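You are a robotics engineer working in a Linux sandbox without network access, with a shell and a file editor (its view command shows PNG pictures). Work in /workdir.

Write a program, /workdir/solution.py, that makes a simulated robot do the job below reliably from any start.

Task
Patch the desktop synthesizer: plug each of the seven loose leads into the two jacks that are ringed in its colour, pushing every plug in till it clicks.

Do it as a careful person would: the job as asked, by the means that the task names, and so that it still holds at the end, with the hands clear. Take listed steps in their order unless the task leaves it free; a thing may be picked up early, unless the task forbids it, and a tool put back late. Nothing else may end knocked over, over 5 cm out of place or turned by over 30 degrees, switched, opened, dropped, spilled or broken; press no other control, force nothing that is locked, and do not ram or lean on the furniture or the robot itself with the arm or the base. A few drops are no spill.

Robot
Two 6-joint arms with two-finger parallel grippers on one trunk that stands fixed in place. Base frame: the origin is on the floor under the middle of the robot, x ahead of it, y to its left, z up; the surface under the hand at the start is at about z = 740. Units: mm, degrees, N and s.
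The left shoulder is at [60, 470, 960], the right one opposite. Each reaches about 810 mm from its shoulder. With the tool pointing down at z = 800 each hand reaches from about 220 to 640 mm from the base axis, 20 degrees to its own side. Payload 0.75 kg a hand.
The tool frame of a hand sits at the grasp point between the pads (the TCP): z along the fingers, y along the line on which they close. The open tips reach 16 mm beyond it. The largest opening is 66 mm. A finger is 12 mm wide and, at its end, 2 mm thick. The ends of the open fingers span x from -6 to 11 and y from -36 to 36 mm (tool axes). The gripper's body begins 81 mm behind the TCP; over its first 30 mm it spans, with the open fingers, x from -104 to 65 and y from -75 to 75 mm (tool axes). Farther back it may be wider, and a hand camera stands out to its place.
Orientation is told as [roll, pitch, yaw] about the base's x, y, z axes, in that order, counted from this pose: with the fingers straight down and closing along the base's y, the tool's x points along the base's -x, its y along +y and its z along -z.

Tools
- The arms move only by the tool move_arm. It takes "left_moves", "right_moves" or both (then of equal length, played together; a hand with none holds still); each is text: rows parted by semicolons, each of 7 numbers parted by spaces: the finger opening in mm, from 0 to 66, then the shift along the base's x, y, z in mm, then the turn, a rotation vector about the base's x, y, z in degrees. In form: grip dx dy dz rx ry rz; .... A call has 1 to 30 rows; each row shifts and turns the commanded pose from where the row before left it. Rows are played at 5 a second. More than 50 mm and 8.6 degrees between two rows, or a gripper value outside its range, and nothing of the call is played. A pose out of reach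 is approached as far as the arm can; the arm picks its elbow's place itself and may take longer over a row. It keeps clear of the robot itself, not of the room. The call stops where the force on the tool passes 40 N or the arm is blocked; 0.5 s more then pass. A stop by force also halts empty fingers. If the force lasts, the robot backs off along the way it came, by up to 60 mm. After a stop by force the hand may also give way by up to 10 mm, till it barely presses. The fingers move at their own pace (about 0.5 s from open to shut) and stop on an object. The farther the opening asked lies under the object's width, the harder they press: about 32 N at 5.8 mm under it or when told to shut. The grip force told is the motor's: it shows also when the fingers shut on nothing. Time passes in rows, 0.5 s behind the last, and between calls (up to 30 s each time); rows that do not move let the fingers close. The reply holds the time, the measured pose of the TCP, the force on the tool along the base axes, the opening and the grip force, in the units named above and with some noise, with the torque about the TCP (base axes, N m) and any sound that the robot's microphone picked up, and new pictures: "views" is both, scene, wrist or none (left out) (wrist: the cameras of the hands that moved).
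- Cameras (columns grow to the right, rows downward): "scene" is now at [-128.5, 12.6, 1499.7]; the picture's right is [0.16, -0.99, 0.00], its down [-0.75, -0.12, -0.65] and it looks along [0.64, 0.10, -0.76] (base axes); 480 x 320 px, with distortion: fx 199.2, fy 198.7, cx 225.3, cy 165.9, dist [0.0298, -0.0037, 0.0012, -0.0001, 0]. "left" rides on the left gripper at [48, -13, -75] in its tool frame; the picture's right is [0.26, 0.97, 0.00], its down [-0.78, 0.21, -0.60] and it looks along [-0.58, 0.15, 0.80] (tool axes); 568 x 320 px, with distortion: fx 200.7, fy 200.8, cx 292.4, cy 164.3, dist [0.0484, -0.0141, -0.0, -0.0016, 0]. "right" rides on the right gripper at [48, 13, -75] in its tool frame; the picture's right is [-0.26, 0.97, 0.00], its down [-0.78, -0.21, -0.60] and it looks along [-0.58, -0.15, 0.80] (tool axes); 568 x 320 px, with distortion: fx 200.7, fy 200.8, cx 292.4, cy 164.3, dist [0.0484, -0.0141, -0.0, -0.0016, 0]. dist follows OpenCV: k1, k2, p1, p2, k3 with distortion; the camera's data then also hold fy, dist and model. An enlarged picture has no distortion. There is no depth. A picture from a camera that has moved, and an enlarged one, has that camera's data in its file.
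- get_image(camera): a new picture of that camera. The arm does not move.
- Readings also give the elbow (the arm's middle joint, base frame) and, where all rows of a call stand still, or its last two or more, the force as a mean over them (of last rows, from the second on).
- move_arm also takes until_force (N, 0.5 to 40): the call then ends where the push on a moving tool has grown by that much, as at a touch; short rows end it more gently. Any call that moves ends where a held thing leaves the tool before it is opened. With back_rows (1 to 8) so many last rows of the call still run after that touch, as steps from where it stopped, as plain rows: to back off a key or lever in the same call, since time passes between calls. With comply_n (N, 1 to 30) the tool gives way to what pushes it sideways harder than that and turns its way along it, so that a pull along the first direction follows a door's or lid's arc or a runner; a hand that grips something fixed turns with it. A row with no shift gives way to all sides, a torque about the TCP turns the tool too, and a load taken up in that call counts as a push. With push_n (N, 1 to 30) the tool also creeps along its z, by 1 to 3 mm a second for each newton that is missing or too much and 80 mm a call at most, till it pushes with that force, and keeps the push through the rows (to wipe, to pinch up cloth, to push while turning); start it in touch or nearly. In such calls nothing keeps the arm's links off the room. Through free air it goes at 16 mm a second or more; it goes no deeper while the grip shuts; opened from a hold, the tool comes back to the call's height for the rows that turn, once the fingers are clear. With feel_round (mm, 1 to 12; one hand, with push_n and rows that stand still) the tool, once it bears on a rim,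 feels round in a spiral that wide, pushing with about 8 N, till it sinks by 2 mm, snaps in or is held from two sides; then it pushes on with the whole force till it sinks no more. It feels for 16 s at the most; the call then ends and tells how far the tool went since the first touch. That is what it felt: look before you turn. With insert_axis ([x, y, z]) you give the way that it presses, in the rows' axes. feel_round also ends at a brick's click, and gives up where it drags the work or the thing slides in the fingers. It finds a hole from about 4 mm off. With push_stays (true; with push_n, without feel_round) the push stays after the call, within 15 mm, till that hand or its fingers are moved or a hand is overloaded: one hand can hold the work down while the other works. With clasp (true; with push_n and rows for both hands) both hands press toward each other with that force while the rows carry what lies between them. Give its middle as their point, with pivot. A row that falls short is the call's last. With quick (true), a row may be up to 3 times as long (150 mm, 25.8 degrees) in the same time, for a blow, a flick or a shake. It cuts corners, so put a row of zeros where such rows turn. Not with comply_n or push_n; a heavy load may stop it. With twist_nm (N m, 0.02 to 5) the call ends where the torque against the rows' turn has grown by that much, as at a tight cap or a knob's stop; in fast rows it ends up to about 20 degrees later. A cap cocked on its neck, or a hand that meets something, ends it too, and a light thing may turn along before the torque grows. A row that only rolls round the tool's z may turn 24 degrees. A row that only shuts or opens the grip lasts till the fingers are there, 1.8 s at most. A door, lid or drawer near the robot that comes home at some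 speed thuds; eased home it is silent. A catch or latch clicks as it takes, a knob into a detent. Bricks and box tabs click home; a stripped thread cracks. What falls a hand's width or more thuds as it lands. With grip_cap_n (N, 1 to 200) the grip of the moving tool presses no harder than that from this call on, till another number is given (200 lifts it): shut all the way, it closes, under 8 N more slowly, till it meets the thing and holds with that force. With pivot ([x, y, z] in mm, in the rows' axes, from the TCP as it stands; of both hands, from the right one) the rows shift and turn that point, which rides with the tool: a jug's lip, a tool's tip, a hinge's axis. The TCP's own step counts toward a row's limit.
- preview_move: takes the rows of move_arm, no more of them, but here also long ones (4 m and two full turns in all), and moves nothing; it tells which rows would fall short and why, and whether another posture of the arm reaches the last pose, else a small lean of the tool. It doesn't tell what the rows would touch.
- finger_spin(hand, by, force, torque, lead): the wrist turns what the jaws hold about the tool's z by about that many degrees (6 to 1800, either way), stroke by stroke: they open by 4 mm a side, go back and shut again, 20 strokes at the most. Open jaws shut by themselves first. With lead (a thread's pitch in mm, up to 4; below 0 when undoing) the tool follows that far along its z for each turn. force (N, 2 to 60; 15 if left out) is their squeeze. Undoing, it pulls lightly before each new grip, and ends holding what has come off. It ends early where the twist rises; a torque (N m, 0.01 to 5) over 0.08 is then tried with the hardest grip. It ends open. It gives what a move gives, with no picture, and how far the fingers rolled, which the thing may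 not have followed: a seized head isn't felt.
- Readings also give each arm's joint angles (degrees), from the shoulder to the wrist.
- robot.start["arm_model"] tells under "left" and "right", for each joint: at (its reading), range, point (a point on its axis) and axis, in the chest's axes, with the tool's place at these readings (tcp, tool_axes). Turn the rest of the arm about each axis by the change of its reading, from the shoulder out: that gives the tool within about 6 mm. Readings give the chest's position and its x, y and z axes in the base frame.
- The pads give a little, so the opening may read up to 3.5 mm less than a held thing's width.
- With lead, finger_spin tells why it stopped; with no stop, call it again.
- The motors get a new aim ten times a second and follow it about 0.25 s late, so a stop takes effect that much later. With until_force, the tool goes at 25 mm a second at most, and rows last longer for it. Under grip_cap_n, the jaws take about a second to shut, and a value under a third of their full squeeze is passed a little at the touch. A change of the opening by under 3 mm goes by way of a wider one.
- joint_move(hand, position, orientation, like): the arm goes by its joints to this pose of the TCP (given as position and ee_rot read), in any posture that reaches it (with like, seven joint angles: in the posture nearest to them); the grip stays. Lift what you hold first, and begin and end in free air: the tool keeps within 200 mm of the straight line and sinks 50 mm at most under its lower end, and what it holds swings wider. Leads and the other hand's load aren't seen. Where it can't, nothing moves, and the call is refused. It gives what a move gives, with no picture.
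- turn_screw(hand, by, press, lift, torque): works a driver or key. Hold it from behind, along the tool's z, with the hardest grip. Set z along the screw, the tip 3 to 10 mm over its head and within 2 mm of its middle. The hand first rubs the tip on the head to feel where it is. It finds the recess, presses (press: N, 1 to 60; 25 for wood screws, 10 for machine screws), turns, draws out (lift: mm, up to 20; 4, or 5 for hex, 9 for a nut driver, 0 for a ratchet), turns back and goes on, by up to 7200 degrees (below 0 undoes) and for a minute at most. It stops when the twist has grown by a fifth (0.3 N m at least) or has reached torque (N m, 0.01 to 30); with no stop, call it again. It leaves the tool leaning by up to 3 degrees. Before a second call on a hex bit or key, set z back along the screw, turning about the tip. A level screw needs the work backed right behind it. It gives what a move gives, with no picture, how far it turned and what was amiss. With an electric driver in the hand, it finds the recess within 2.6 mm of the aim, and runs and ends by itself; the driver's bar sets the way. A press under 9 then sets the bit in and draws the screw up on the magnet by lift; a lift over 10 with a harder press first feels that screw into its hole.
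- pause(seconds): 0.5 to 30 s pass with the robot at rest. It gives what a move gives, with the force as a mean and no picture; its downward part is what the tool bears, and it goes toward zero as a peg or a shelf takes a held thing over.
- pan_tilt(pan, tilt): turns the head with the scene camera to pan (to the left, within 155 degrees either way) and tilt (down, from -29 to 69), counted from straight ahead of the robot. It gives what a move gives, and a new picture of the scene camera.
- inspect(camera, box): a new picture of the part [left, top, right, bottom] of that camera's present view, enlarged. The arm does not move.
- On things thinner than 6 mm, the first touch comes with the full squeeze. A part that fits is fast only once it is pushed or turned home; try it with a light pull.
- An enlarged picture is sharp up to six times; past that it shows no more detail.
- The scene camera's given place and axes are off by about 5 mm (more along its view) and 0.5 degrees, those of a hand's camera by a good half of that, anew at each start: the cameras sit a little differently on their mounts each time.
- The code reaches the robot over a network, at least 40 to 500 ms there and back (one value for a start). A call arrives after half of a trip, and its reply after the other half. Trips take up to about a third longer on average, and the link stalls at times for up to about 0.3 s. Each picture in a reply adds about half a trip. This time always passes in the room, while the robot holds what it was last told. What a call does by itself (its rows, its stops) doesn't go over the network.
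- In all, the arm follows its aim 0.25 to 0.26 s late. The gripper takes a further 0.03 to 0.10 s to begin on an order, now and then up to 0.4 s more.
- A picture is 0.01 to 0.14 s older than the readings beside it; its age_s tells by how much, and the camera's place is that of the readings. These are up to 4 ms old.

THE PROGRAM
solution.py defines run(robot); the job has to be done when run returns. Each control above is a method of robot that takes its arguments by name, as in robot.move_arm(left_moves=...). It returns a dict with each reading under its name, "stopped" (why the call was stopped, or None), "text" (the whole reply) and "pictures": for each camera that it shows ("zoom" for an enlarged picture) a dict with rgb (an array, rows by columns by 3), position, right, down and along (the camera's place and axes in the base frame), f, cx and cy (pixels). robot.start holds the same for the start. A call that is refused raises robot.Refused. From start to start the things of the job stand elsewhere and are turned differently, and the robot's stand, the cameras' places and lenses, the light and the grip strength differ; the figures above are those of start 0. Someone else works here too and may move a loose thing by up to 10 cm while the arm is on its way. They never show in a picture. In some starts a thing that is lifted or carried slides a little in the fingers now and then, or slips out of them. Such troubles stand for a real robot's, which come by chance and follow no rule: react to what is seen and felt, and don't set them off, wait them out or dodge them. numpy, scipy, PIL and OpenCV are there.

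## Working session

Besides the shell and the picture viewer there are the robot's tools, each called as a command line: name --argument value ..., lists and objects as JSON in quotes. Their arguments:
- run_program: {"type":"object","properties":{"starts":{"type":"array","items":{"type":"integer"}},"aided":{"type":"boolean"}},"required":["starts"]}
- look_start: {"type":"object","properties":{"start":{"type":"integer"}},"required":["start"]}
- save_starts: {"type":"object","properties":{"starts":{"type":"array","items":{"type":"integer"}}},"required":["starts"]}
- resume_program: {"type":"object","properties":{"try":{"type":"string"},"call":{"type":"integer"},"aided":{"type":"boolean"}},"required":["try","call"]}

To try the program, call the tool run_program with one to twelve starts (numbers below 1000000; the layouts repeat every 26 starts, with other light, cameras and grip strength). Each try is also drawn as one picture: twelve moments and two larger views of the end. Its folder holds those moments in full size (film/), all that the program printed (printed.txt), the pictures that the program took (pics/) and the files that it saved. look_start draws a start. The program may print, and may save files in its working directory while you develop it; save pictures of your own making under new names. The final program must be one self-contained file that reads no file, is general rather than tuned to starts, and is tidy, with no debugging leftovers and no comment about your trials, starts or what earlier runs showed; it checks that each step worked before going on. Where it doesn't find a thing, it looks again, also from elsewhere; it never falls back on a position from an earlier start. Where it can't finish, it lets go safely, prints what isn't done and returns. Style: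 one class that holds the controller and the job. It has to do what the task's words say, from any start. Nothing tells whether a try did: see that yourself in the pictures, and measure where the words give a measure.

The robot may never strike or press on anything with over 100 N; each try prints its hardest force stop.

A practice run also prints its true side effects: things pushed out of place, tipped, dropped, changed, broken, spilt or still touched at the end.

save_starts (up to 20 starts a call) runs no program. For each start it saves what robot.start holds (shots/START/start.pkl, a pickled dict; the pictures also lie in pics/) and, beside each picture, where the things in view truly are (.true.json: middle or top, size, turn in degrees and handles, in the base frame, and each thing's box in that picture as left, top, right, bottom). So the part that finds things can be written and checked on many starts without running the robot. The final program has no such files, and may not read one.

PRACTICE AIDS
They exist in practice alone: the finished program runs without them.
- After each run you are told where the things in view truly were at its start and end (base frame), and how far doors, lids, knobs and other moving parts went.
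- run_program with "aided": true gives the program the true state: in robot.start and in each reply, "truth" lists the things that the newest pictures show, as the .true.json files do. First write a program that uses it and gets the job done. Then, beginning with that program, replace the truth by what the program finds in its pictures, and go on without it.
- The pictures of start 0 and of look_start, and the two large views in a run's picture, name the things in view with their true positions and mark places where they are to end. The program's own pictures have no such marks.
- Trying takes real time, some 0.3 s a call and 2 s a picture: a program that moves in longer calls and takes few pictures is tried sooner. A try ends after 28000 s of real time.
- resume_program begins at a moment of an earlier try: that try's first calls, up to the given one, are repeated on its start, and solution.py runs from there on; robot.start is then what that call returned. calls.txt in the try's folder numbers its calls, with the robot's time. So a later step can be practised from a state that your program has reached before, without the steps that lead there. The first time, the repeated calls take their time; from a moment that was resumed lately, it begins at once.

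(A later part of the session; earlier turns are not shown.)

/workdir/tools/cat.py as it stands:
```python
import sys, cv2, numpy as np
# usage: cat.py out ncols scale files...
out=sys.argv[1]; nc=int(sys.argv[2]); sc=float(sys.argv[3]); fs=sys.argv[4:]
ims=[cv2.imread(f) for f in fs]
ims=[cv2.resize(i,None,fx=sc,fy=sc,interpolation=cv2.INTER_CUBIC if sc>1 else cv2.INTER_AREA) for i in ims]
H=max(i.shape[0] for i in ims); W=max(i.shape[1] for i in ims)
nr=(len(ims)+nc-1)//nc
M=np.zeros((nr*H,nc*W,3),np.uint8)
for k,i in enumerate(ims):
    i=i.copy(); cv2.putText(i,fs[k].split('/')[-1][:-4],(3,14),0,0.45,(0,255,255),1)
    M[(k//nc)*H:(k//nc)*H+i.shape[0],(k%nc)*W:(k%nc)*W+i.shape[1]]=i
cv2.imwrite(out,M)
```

View /workdir/tmp/a.png

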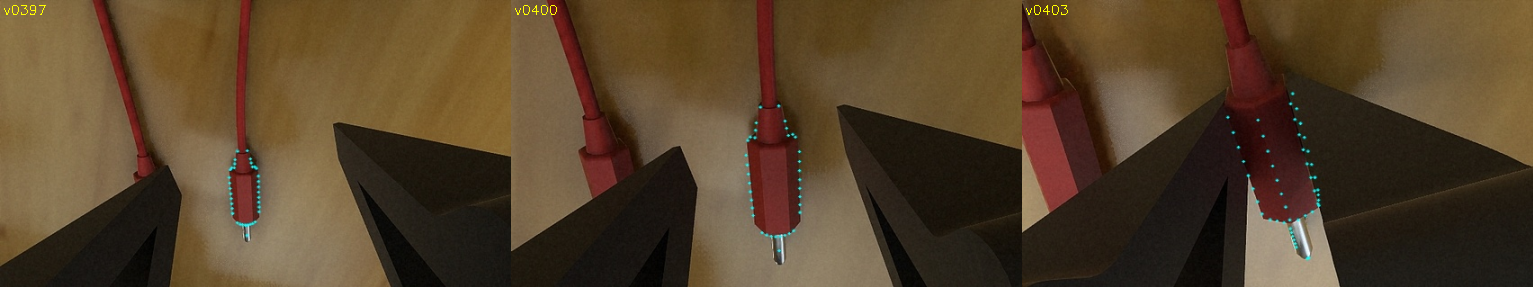

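```bash
cd /workdir && awk '$1>=640 && $1<=750' runs/026_start0/out.txt | cut -c1-170 | grep -v "seen\|track"
```

```text
 640     miss [ 0.  -1.1 -0.8] [ 61.8  28.4  99.9 -51.4  30.1  84.4] [-4.5, -7.3, 0.9]
 641     miss [ 1.1 -1.5 -1.1] [ 59.8  33.1  96.6 -52.9  27.8  85.1] [-3.6, -7.3, 3.9]
 642     miss [ 0.9 -1.5 -1.2] [ 59.4  34.2  95.9 -53.5  27.3  85.3] [-3.8, -7.5, 3.5]
 643    panel right [ 0.4 -0.6 -0.1] [0.9 0.7 1.7] count 295
 643    tip [-7.2 -1.3  7.7] slant 0.22
 643    held [ 1.8 -0.1 -5.3] pitch -7.69 count 31 needed 32 angle 46.49 
 644     miss [-1.2 -1.2 -0.7] [ 59.2  34.8  95.6 -54.   27.1  85.7] [-5.4, -7.1, 4.0]
 645     miss [-0.9  0.1  0.2] [ 59.   35.5  94.7 -53.7  27.   85.5] [-5.3, -8.7, 2.3]
 646     miss [1.3 0.  0.9] [ 58.5  36.3  93.8 -53.4  26.7  84.9] [-5.8, -8.3, 3.1]
 647    push 7.0 [ 2.3 -0.7 -3.6] [-2.0, -2.0, 10.3]
 648    push 11.0 [ 3.  -0.4 -5. ] [-2.0, -3.1, 16.9]
 649    push 15.0 [ 3.1 -0.3 -5.5] [-1.3, -2.2, 18.6]
 650    push 20.0 [ 3.  -0.4 -6.5] [-2.6, -3.7, 22.2]
 651    push 26.0 [ 0.3 -0.5 -9.8] [-2.1, -4.2, 28.6]
 652    panel right [ 0.4 -0.1 -0.6] [1.1 0.6 1.6] count 272
 652    tip [ 0.2 -0.2 -9.1] slant 2.73
 653     miss [ 0.4 -0.4 -5.1] [ 58.1  35.6  92.9 -47.   27.8  81.1] [-1.3, -0.5, -5.5]
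 654     miss [-0.6  0.9 -4.9] [ 59.9  33.8  96.2 -52.8  27.9  85.2] [5.3, 9.3, -3.7]
 655     miss [ 0.7  0.1 -2.6] [ 59.3  34.5  95.5 -52.9  27.3  85.2] [-4.9, -7.2, 3.3]
 656    panel right [-0.4  0.1  0.6] [0.9 0.7 1.7] count 285
 656    tip [-7.1 -0.7  5.8] slant 0.51
 656    held [-3.1 -0.1 -1.4] pitch -10.76 count 31 needed 32 angle 49.66 
 657     miss [-0.6 -0.5  1.4] [ 59.3  34.7  95.4 -54.2  27.4  85.8] [-4.2, -7.5, 3.4]
 658     miss [ 0.3 -1.2  0.3] [ 58.9  35.5  94.6 -53.3  27.2  84.7] [-5.8, -7.0, 2.1]
 659     miss [-0.7  0.7  0.3] [ 58.7  36.2  94.3 -54.4  26.1  85.7] [-3.8, -5.9, 3.3]
 660    push 7.0 [ 0.7  1.7 -3. ] [-0.7, 0.2, 11.0]
 661    push 11.0 [ 0.7  1.7 -3.2] [-4.0, -5.5, 17.0]
 662    panel right [ 0.1 -0.2 -0.4] [1.  0.8 1.7] count 281
 662    tip [ 1.2  2.3 -2.7] slant 1.57
 662    MISS slide -2.5 at [-1.   2.  -1.2] next [ 0.5 -0.5  0. ]
 663     miss [ 0.5 -1.6 -5.2] [ 58.3  35.4  94.1 -51.4  26.3  83.8] [-1.0, -0.9, -6.1]
 664     miss [-0.2 -1.1 -4.3] [ 59.6  33.8  96.5 -53.2  27.4  85.1] [6.5, 8.8, -3.9]
 665     miss [ 0.8 -2.1 -2.2] [ 59.1  34.6  95.7 -54.   27.3  85.7] [-5.1, -7.7, 2.8]
 666    panel right [-0.2  0.3  0.7] [0.9 0.8 1.7] count 295
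 666    tip [-7.  -3.2  6.8] slant 0.22
 666    held [-6.  -1.3  4.3] pitch -3.39 count 29 needed 33 angle 42.19 
 667     miss [-0.8  0.5  0.4] [ 59.   35.2  94.8 -53.4  27.2  85.2] [-5.4, -7.7, 1.8]
 668     miss [ 0.6 -0.1 -0.3] [ 58.6  35.9  94.2 -53.5  26.7  84.5] [-4.3, -8.0, 1.5]
 669     miss [0.5 1.2 0.7] [ 58.3  36.7  93.3 -52.7  26.5  84.2] [-6.2, -8.9, 2.8]
 670    push 7.0 [ 3.   1.6 -1.2] [0.3, -0.6, 10.0]
 671    push 11.0 [ 3.   1.7 -1.5] [1.8, 0.8, 16.0]
 672    panel right [ 0.7  0.1 -0.5] [1.  0.7 1.7] count 293
 672    tip [ 3.   2.  -0.8] slant 1.57
 672    MISS slide -1.35 at [1.7 2.2 0. ] next [ 0.  -0.5  0. ]
 673     miss [-0.1 -1.4 -3.7] [ 58.   35.9  93.1 -50.5  26.9  83.1] [-0.3, 2.4, -4.7]
 674     miss [ 0.1 -0.6 -5.2] [ 59.4  34.2  96.  -53.1  27.3  85.1] [6.2, 7.7, -4.3]
 675     miss [ 0.7 -1.3 -1.7] [ 59.   34.8  95.4 -53.9  27.1  85.6] [-5.2, -7.4, 3.0]
 676    panel right [-0.7  0.1  0.1] [0.9 0.7 1.7] count 309
 676    tip [-6.4 -2.   7.4] slant 0.09
 676    held [  4.7   1.9 -15.1] pitch -1.53 count 26 needed 28 angle 40.31 
 677     miss [-1.3 -0.1  0.6] [ 59.   35.2  94.9 -53.8  27.1  85.4] [-5.2, -7.7, 1.9]
 678     miss [0.1 0.1 0. ] [ 58.5  36.1  93.9 -52.6  26.9  83.9] [-4.9, -7.1, 2.6]
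 679     miss [-0.3  1.   1.7] [ 58.4  36.7  93.5 -53.6  26.4  84.7] [-5.8, -8.3, 6.6]
 680    push 7.0 [ 1.4  1.3 -0.3] [-0.9, -2.2, 13.9]
 681    push 11.0 [ 1.5  1.5 -0.5] [-0.8, -2.0, 15.3]
 682    panel right [ 0.1  0.1 -0.1] [1.  0.7 1.7] count 294
 682    tip [ 1.8  1.8 -0.1] slant 1.12
 682    MISS slide -0.07 at [1.5 2.  0. ] next [ 0.  -0.5  0. ]
 683     miss [ 1.  -1.3 -6.4] [ 58.   36.3  93.1 -51.2  26.7  83.2] [-1.6, -1.1, -5.5]
 684     miss [ 0.7  0.6 -4. ] [ 59.5  34.2  95.6 -52.6  27.7  84.4] [5.9, 8.0, -5.8]
 685     miss [ 1.2 -0.6 -0.6] [ 59.   34.8  95.  -52.9  27.3  84.4] [-4.3, -6.7, 3.3]
 686    panel right [-0.2  0.1  0.1] [0.9 0.7 1.7] count 303
 686    tip [-6.4 -1.6  7.9] slant 0.31
 686    held [-2.4 -0.1 -2.1] pitch -0.34 count 33 needed 36 angle 39.11 
 687     miss [-1.4 -0.3 -0.1] [ 59.   35.3  94.9 -53.7  27.1  85.2] [-3.4, -5.9, 4.4]
 688     miss [-0.4 -1.2  0.1] [ 58.5  35.9  94.6 -54.1  26.4  85.2] [-4.5, -7.4, 3.7]
 689     miss [-0.3  1.1  1.7] [ 58.4  36.7  93.4 -53.7  26.4  85.2] [-7.6, -9.5, 6.1]
 690    push 7.0 [ 1.5  1.5 -0.3] [-1.7, -0.7, 13.9]
 691    push 11.0 [ 1.4  1.8 -0.6] [-3.1, -4.9, 17.6]
 692    panel right [ 0.3  0.3 -0.4] [1.  0.8 1.7] count 289
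 692    tip [ 1.8  2.1 -0. ] slant 1.31
 692    MISS slide -0.0 at [1.5 2.3 0. ] next [ 0.  -0.5  0. ]
 693     miss [ 0.6 -0.1 -6.3] [ 58.1  36.6  92.4 -50.4  27.1  82.8] [0.2, 0.5, -6.8]
 694     miss [-0.7 -0.2 -5.4] [ 59.5  34.3  95.9 -52.9  27.5  84.9] [5.9, 8.2, -4.1]
 695     miss [ 0.4 -0.5 -1.2] [ 59.   34.8  95.3 -53.5  26.9  85. ] [-4.8, -7.7, 2.1]
 696    panel right [-0.5  0.2  0.5] [0.9 0.7 1.7] count 302
 696    tip [-7.  -1.2  7.4] slant 0.2
 696    held [-3.4 -0.5 -0.3] pitch 0.77 count 31 needed 34 angle 38.01 
 697     miss [-1.2 -0.4  0.1] [ 59.   35.3  94.9 -53.8  27.1  85.1] [-4.3, -8.3, 2.6]
 698     miss [0.2 0.4 1.2] [ 58.6  36.   93.7 -52.6  27.2  84.3] [-5.5, -7.5, 2.8]
 699     miss [-0.3  0.1  1.3] [ 58.4  36.6  93.6 -54.1  26.5  85.4] [-6.6, -8.4, 7.9]
 700    push 7.0 [ 1.4  0.5 -0.7] [-0.3, 1.8, 13.0]
 701    push 11.0 [ 1.5  0.6 -0.9] [-2.6, 0.4, 17.7]
 702    panel right [-0.  -0.1 -0.8] [1.  0.8 1.7] count 290
 702    tip [ 1.8  1.3 -0.1] slant 1.5
 702    MISS slide -0.16 at [1.5 1.5 0. ] next [ 0. -1.  0.]
 703     miss [ 1.7 -1.5 -4. ] [ 57.9  36.   93.3 -51.6  26.7  83.7] [-1.2, -0.7, -5.2]
 704     miss [ 0.  -0.6 -2.7] [ 59.5  33.9  96.2 -53.6  27.6  85.4] [6.4, 7.8, -4.2]
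 705     miss [ 1. -1.  0.] [ 59.   34.7  95.4 -53.7  27.1  85.4] [-5.0, -7.0, 3.1]
 706    panel right [0.2 0.4 0.6] [0.9 0.7 1.7] count 300
 706    tip [-6.8 -1.8  8.3] slant 0.03
 706    held [ 1.1  0.6 -8.7] pitch -7.33 count 22 needed 30 angle 46.13 
 707     miss [-1.  -0.3 -0.9] [ 58.8  35.4  94.7 -52.9  26.9  84.4] [-5.2, -7.9, 2.2]
 708     miss [ 0.2 -0.3  0. ] [ 58.5  36.1  94.2 -53.6  26.7  84.8] [-5.0, -6.8, 3.6]
 709     miss [-0.2  1.6  1.8] [ 58.4  36.8  93.2 -53.4  26.8  84.6] [-7.2, -8.0, 5.1]
 710    push 7.0 [ 1.7  1.2 -0.2] [0.3, 2.1, 12.3]
 711    push 11.0 [ 1.6  1.3 -0.6] [-0.8, -1.4, 15.2]
 712    panel right [-0.  -0.  -0.5] [1.  0.8 1.7] count 294
 712    tip [2.3 1.8 0. ] slant 0.94
 712    MISS slide 0.1 at [ 2.1  2.1 -0. ] next [ 0. -1.  0.]
 713     miss [ 0.2 -0.4 -4.8] [ 58.2  36.5  92.5 -50.7  27.3  82.9] [-1.1, -1.4, -5.4]
 714     miss [4.2 1.1 9.7] [51.1 38.5 97.4 61.3 37.  74.9] [-6.0, -5.4, 3.3]
 715     miss [ 5.   0.5 10.4] [50.3 41.9 97.8 64.8 35.3 70.3] [0.9, 0.9, 3.6]
 717     miss [ 6.8  2.1 12.3] [ 48.4   9.2 105.7  55.8  36.2  81.6] [0.7, 1.6, -4.0]
 718 == green t=885.5 real=2110 seated=[0, 3, 6, 8, 10, 11, 12, 13, 14, 15, 16, 17]
 724  PLAN 2.01 right (301,-13)@110 [ 40. 180.   0.   0.] jack 5 | pick 0.2 trail 0.0 seat [1.8 2. ]
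 726     miss [ 2.1 -1.   1.5] [47.4 35.  97.  56.9 42.9 75.8] [-6.0, -7.5, 2.0]
 728    spot [302.9  -2.  741.4] 111.84 pitch 15.91 agree 0.91 mount [ 1.9  1.3 -3.9]
 729     miss [-0.4 -0.6 -1.3] [48.  41.1 96.6 62.5 39.8 69. ] [-5.1, -5.8, 3.8]
 731    spot [301.1  -3.4 740.5] 112.12 pitch 15.53 agree 0.94 mount [ 1.9  1.3 -3.9]
 731    exact [-2.1 -0.4  2.4] pitch 3.66 count 77
 731    offset [ 1.3  8.7 -1.8]
 732     miss [-0.1 -0.2  1.8] [48.6 43.6 96.8 66.  38.4 65.1] [-0.1, -2.7, 9.0]
 733    gap 10.5
 734    held [-1.   0.1 -0.7] pitch 3.52 count 60 needed 25 angle 46.48 
 735     miss [0.2 0.3 0.7] [ 72.3  49.1  61.8 -47.   77.9 112. ] [-3.2, -12.0, 0.2]
 736    panel right [-6.2  8.  -4.6] [0.8 0.5 2. ] count 221
 736    tip [-46.   33.1  46.8] slant 0.94
 736    azimuth -35.0 oblique -77.82 glide [-0.9  0.2  1. ]
 737     miss [ 1.7 -1.5 -2.4] [ 69.3  49.   64.5 -47.3  75.5 112.2] [1.1, 4.3, -1.9]
 738     miss [ 1.1 -0.5 -0.8] [ 67.3  51.6  63.5 -48.   73.  112.4] [-5.8, -11.4, 2.1]
 739     miss [ 1.8 -0.7 -0.8] [ 66.8  52.3  63.2 -48.2  72.4 112.3] [-5.2, -11.3, 2.9]
 740    panel right [ 0.2 -0.8  0.5] [0.9 0.5 2. ] count 170
 740    tip [-5.   3.3  7.8] slant 0.26
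 740    held [ 2.8 -0.  -5.8] pitch 3.44 count 43 needed 55 angle 43.04 
 741     miss [-0.5 -0.4 -1.3] [ 66.6  52.7  63.3 -48.4  72.2 112.5] [-1.5, -1.4, 2.3]
 742     miss [-0.   1.2  1.2] [ 66.2  52.9  62.8 -48.1  71.8 112. ] [-5.6, -9.3, 2.2]
 743     miss [-1.4  0.2  0.3] [ 66.   53.   63.5 -48.5  70.9 112.8] [-0.3, 3.2, 2.1]
 744    push 7.0 [-0.6 -0.6 -7.6] [3.7, 2.0, 8.3]
 745    heard snap move_arm
 745    push 11.0 [ -2.   -0.1 -13.8] [3.6, 1.3, 13.0]
 747     miss [-1.2  2.2 -3.9] [ 68.3  31.6  71.5 -47.1  69.4 114. ] [0.3, 1.9, -4.4]
 748 == green t=924.8 real=2177 seated=[0, 3, 5, 6, 8, 10, 11, 12, 13, 14, 15, 16, 17]
```

```bash
cd /workdir && awk '$1>=118 && $1<=160' runs/026_start9/out.txt | cut -c1-170 | grep -v "seen\|track"
```

```text
 119     miss [-1.1  1.3 -3.7] [ -56.2   59.1   62.8  -46.2   34.2 -107.5] [6.3, -8.7, -4.8]
 120    spot [ 347.1 -128.7  739.8] -103.36 pitch -10.33 agree 0.42 mount [ 4.9 -5.9 -4. ]
 120    exact [1.  0.  1.4] pitch 25.53 count 44
 121     miss [ 0.2 -0.9  3.5] [ -55.6   62.    56.8  -45.9   39.5 -104.4] [-8.1, 11.5, 6.0]
 122    gap 9.2
 123    held [  2.3  -1.9 -11.9] pitch -7.3 count 32 needed 25 angle 57.35 
 124     miss [ 0.2  1.3 -2.6] [-32.8  30.7  98.8 -73.3  31.6  98.5] [8.2, -6.0, -3.8]
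 125    panel left [-16.5 -16.7  -3.9] [-0.  -0.1 -4.4] count 365
 125    tip [-14.3  80.6  43.7] slant 2.19
 125    azimuth -70.0 oblique -28.53 glide [-0.2  0.9  1. ]
 126     miss [-0.9 -1.   0.5] [-36.5  36.8  89.7 -71.6  33.9  98.6] [-8.8, 5.7, 1.6]
 127     miss [-1.4  0.7  0.2] [-37.8  41.7  85.3 -72.   33.   98.3] [-7.5, 6.4, 3.1]
 128     miss [-0.4  0.8 -0.5] [-38.1  43.   84.  -72.1  32.8  98.1] [-7.8, 6.5, 3.5]
 129    panel left [-1.7  0.9 -0.8] [ 0.  -0.  -4.4] count 280
 129    tip [-2.5  7.9  8.8] slant 0.52
 129    held [-4.6 -1.4 -3. ] pitch 12.95 count 32 needed 25 angle 36.96 
 130     miss [ 0.3 -1.   0.6] [-40.6  45.   74.4 -40.6  37.6  66.5] [-8.8, 8.1, 1.6]
 131     miss [-0.3 -0.6  0.5] [-40.8  45.8  73.4 -40.2  38.1  65.7] [-8.7, 7.8, 2.7]
 132     miss [ 0.4  0.6 -0.2] [-40.9  46.6  72.5 -39.7  38.   65.3] [-8.1, 7.5, 1.6]
 133    push 7.0 [-0.1  0.9 -6.2] [5.4, -4.3, 10.0]
 134    push 11.0 [ 0.1  0.9 -6.3] [-4.8, 3.7, 19.7]
 135    push 15.0 [ 0.2  0.9 -6.4] [-4.1, 2.5, 22.5]
 136    push 20.0 [ 0.5  0.8 -6.6] [0.3, -0.9, 27.3]
 137    push 26.0 [ 0.6  0.8 -7.5] [6.1, -8.5, 30.0]
 138    panel left [ 0.9  6.9 -3.6] [ 1.9  0.9 -4. ] count 226
 138    tip [ 0.6 -5.5 -3.8] slant 4.17
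 139     miss [-1.3 -1.8 -2.8] [-41.9  45.8  71.9 -34.7  38.7  64.2] [2.0, -1.0, -5.1]
 140     miss [-0.   1.5 -3.8] [-39.2  42.9  78.  -41.8  37.9  68.6] [10.4, -9.1, -4.7]
 141     miss [-0.5 -0.5 -0.5] [-39.7  43.8  76.9 -41.9  37.5  68.6] [-8.3, 7.2, 2.5]
 142    panel left [-1.3 -1.5 -0. ] [ 1.5  0.9 -4.1] count 309
 142    tip [-2.9  9.1  8.3] slant 1.92
 142    held [-2.4 -0.   1.7] pitch -1.0 count 30 needed 35 angle 37.99 
 143     miss [-1.   0.1  0.5] [-40.1  44.6  75.8 -41.7  37.5  68. ] [-8.2, 8.8, 2.9]
 144     miss [ 0.6 -0.4  0.2] [-40.2  45.6  74.6 -41.2  37.5  67. ] [-9.4, 8.9, 1.7]
 145     miss [ 0.3 -0.5 -1.2] [-40.5  46.5  73.7 -40.7  37.3  66.7] [-8.8, 8.1, 2.8]
 146    push 7.0 [ 1.5 -0.8 -3.3] [0.8, -0.3, 12.8]
 147    push 11.0 [ 1.6 -0.7 -3.4] [0.6, 0.0, 15.7]
 148    panel left [ 0.2  0.7 -0.3] [ 1.7  0.9 -4.1] count 253
 148    tip [ 1.2 -1.  -3.4] slant 2.49
 149     miss [-1.9 -0.3 -4.5] [-41.   45.5  73.3 -37.4  38.5  64.9] [0.9, 0.1, -5.1]
 150     miss [ 1.4  0.2 -4.3] [-39.4  43.3  77.3 -41.   37.9  67.7] [8.5, -9.4, -3.3]
 151     miss [-0.5 -0.8  0.1] [-39.9  43.8  76.6 -41.4  37.7  67.9] [-8.5, 6.6, 3.4]
 152    panel left [-0.9 -0.3  0.1] [ 1.5  0.9 -4.1] count 318
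 152    tip [-3.3  8.   8.8] slant 1.81
 152    held [-6.   1.5  7.6] pitch -6.61 count 31 needed 39 angle 43.57 
 153     miss [0.5 0.2 0. ] [-40.   44.8  75.5 -41.2  37.7  67.6] [-8.0, 8.5, 2.2]
 154     miss [-0.4 -0.2  0.7] [-40.3  45.4  74.8 -40.9  37.7  67. ] [-8.9, 7.6, 1.9]
 155     miss [-0.3  1.2 -1.5] [-40.3  46.2  74.5 -41.8  37.   67.9] [-8.1, 7.3, 3.7]
 156    push 7.0 [ 1.  -0.9 -2.8] [0.9, 0.9, 14.7]
 157    push 11.0 [ 1.  -0.9 -2.8] [-3.3, 0.7, 16.3]
 158    panel left [ 0.2 -0.1  0.2] [ 1.5  0.9 -4.1] count 258
 158    tip [ 0.9  0.1 -3.4] slant 2.86
 159     miss [-2.4 -0.1 -4.9] [-40.6  45.1  74.7 -40.5  37.7  68.2] [2.0, -2.0, -6.2]
 160     miss [ 1.8  2.4 -4.5] [-39.2  43.2  77.6 -41.4  38.   68.5] [9.6, -8.5, -4.6]
```

```bash
cd /workdir && awk '$1>=617 && $1<=640' runs/026_start0/out.txt | cut -c1-170 | grep -v "seen\|track"; awk '$1>=102 && $1<=119' runs/026_start9/out.txt | cut -c1-170 | grep -v "seen\|track"; ls runs/026_start0/v06[2-5]*; python3 tools/cat.py tmp/a.png 3 0.9 runs/026_start0/v06[2-4]*.jpg runs/026_start9/v01[0-2]*.jpg
```

```text
 617  PLAN 4.24 right (471,-229)@-155 [-15. 180.   0.  12.] jack 5 via (296,-7)@112 [-15. 180.   0.   0.] HANG | pick 1.1 reach 0.0 travel 0.7 lay 0.0 turn 0.0 bare 0.5 m
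 619     miss [-2.4 -0.8 -1.7] [ 32.4  24.5 110.8   2.6  29.6  -6.5] [-6.9, -2.8, 1.3]
 621    spot [ 468.4 -213.5  749.4] -155.35 pitch -2.16 agree 0.76 mount [ 1.9  1.3 -3.8]
 622     miss [-0.4 -0.2 -2. ] [ 31.7  32.1 102.9   2.6  30.2  -7.3] [-8.5, -5.2, 1.9]
 624    spot [ 465.  -215.5  752.4] -155.47 pitch -6.45 agree 0.77 mount [ 1.9  1.3 -3.9]
 624    exact [-3.2 -0.1 -4.3] pitch -5.78 count 72
 624    offset [-3.2 14.7  2.6]
 625     miss [-3.5 -1.1  1.3] [31.5 36.1 99.4  2.9 29.9 -7.2] [-14.8, -7.8, 11.3]
 626    gap 10.5
 627    held [-2.4  0.4 -0.6] pitch -4.67 count 54 needed 25 angle 109.68 
 628     miss [ 0.2 -2.4  1.1] [ 30.8 -12.1  97.3   3.9  29.4  -7.9] [-1.3, 1.1, -4.4]
 629     miss [0.5 0.9 1.1] [ 31.4  -9.9  78.9 -10.7  81.  138. ] [-2.1, -2.8, -3.1]
 630     miss [-1.6  1.2 -1.6] [ 67.9  55.7  53.8 -10.8  81.4 138.3] [-4.4, -10.1, 1.6]
 631     miss [-0.6  1.4  1.3] [ 67.7  58.7  54.3 -10.9  78.1 138.6] [0.0, 3.0, 5.7]
 633     miss [ 0.6 -1.1 -2.2] [50.2 44.3 94.8 63.9 39.  67.1] [1.5, 2.9, 2.3]
 634    spot [290.8   2.8 733.5] 99.13 pitch 5.65 agree 0.6 mount [ 1.9  1.3 -3.9]
 634    exact [-4.2 -2.3 10.3] pitch 11.88 count 51
 635     miss [-0.4  3.8  1. ] [50.7 43.  98.5 70.  35.3 64.3] [5.6, 8.2, -2.2]
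 636    gap 10.5
 637    held [-6.2  0.   0.9] pitch 11.15 count 59 needed 25 angle 38.79 
 638     miss [-0.2  0.3 -3.2] [ 64.2  25.4 104.  -52.3  31.8  85.7] [2.2, 2.2, 3.3]
 639    panel right [-9.4  4.8 -1.1] [0.9 0.9 1.7] count 267
 639    tip [-56.5 -13.6  39.7] slant 2.41
 639    azimuth 10.0 oblique -33.23 glide [-0.9 -0.3  1. ]
 640     miss [ 0.  -1.1 -0.8] [ 61.8  28.4  99.9 -51.4  30.1  84.4] [-4.5, -7.3, 0.9]
 102  PLAN 2.22 left (500,382)@10 [ 40. 180.   0.   0.] jack 12 via (338,-130)@-95 [ 40. 180.   0.   0.] HANG | pick 0.1 reach 0.0 travel 0.9 lay 0.0 turn 0.0 bare 0.1 mo
 104     miss [-4.  -0.7  0.4] [-19.1  17.9 130.5 103.7  18.9  52.4] [-5.7, 2.9, 3.4]
 106    spot [516.  390.4 752.5] 6.35 pitch 13.95 agree 0.94 mount [ 4.6 -5.9 -3.4]
 107     miss [-1.9  1.3 -0.6] [-18.1  26.3 126.2 114.9  19.8  41.7] [-5.0, 0.1, 4.6]
 109    spot [518.1 386.2 749.1] 7.93 pitch 3.57 agree 0.93 mount [ 4.9 -5.9 -4. ]
 109    exact [-0.2 -0.2  0. ] pitch 0.31 count 78
 109    offset [17.6  3.7  3.9]
 110     miss [ 0.2 -2.8  4.7] [-19.4  31.6 123.2 120.8  21.6  34.5] [-15.1, 3.1, 18.3]
 111    gap 10.5
 112    held [-0.6 -0.5 -1.8] pitch -1.07 count 64 needed 25 angle 51.08 
 113     miss [-1.  -1.3  3.2] [-19.2 -18.  120.6 121.1  21.5  34.6] [0.7, 0.5, -5.1]
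 115     miss [-1.4  0.6  2.6] [ -28.   -24.5  110.8  -42.9   36.6 -111.6] [0.6, -0.7, 3.4]
 116     miss [-1.2  0.2 -0.5] [ -56.3   55.2   63.   -43.    36.6 -112.1] [-7.7, 10.5, 3.3]
 117     miss [ 0.   0.7 -0.8] [ -56.1   59.6   61.7  -46.1   34.9 -108. ] [-7.2, 9.5, 4.7]
 119     miss [-1.1  1.3 -3.7] [ -56.2   59.1   62.8  -46.2   34.2 -107.5] [6.3, -8.7, -4.8]
runs/026_start0/v0621.jpg
runs/026_start0/v0624.jpg
runs/026_start0/v0627.jpg
runs/026_start0/v0634.jpg
runs/026_start0/v0637.jpg
runs/026_start0/v0639.jpg
runs/026_start0/v0643.jpg
runs/026_start0/v0652.jpg
runs/026_start0/v0656.jpg
```

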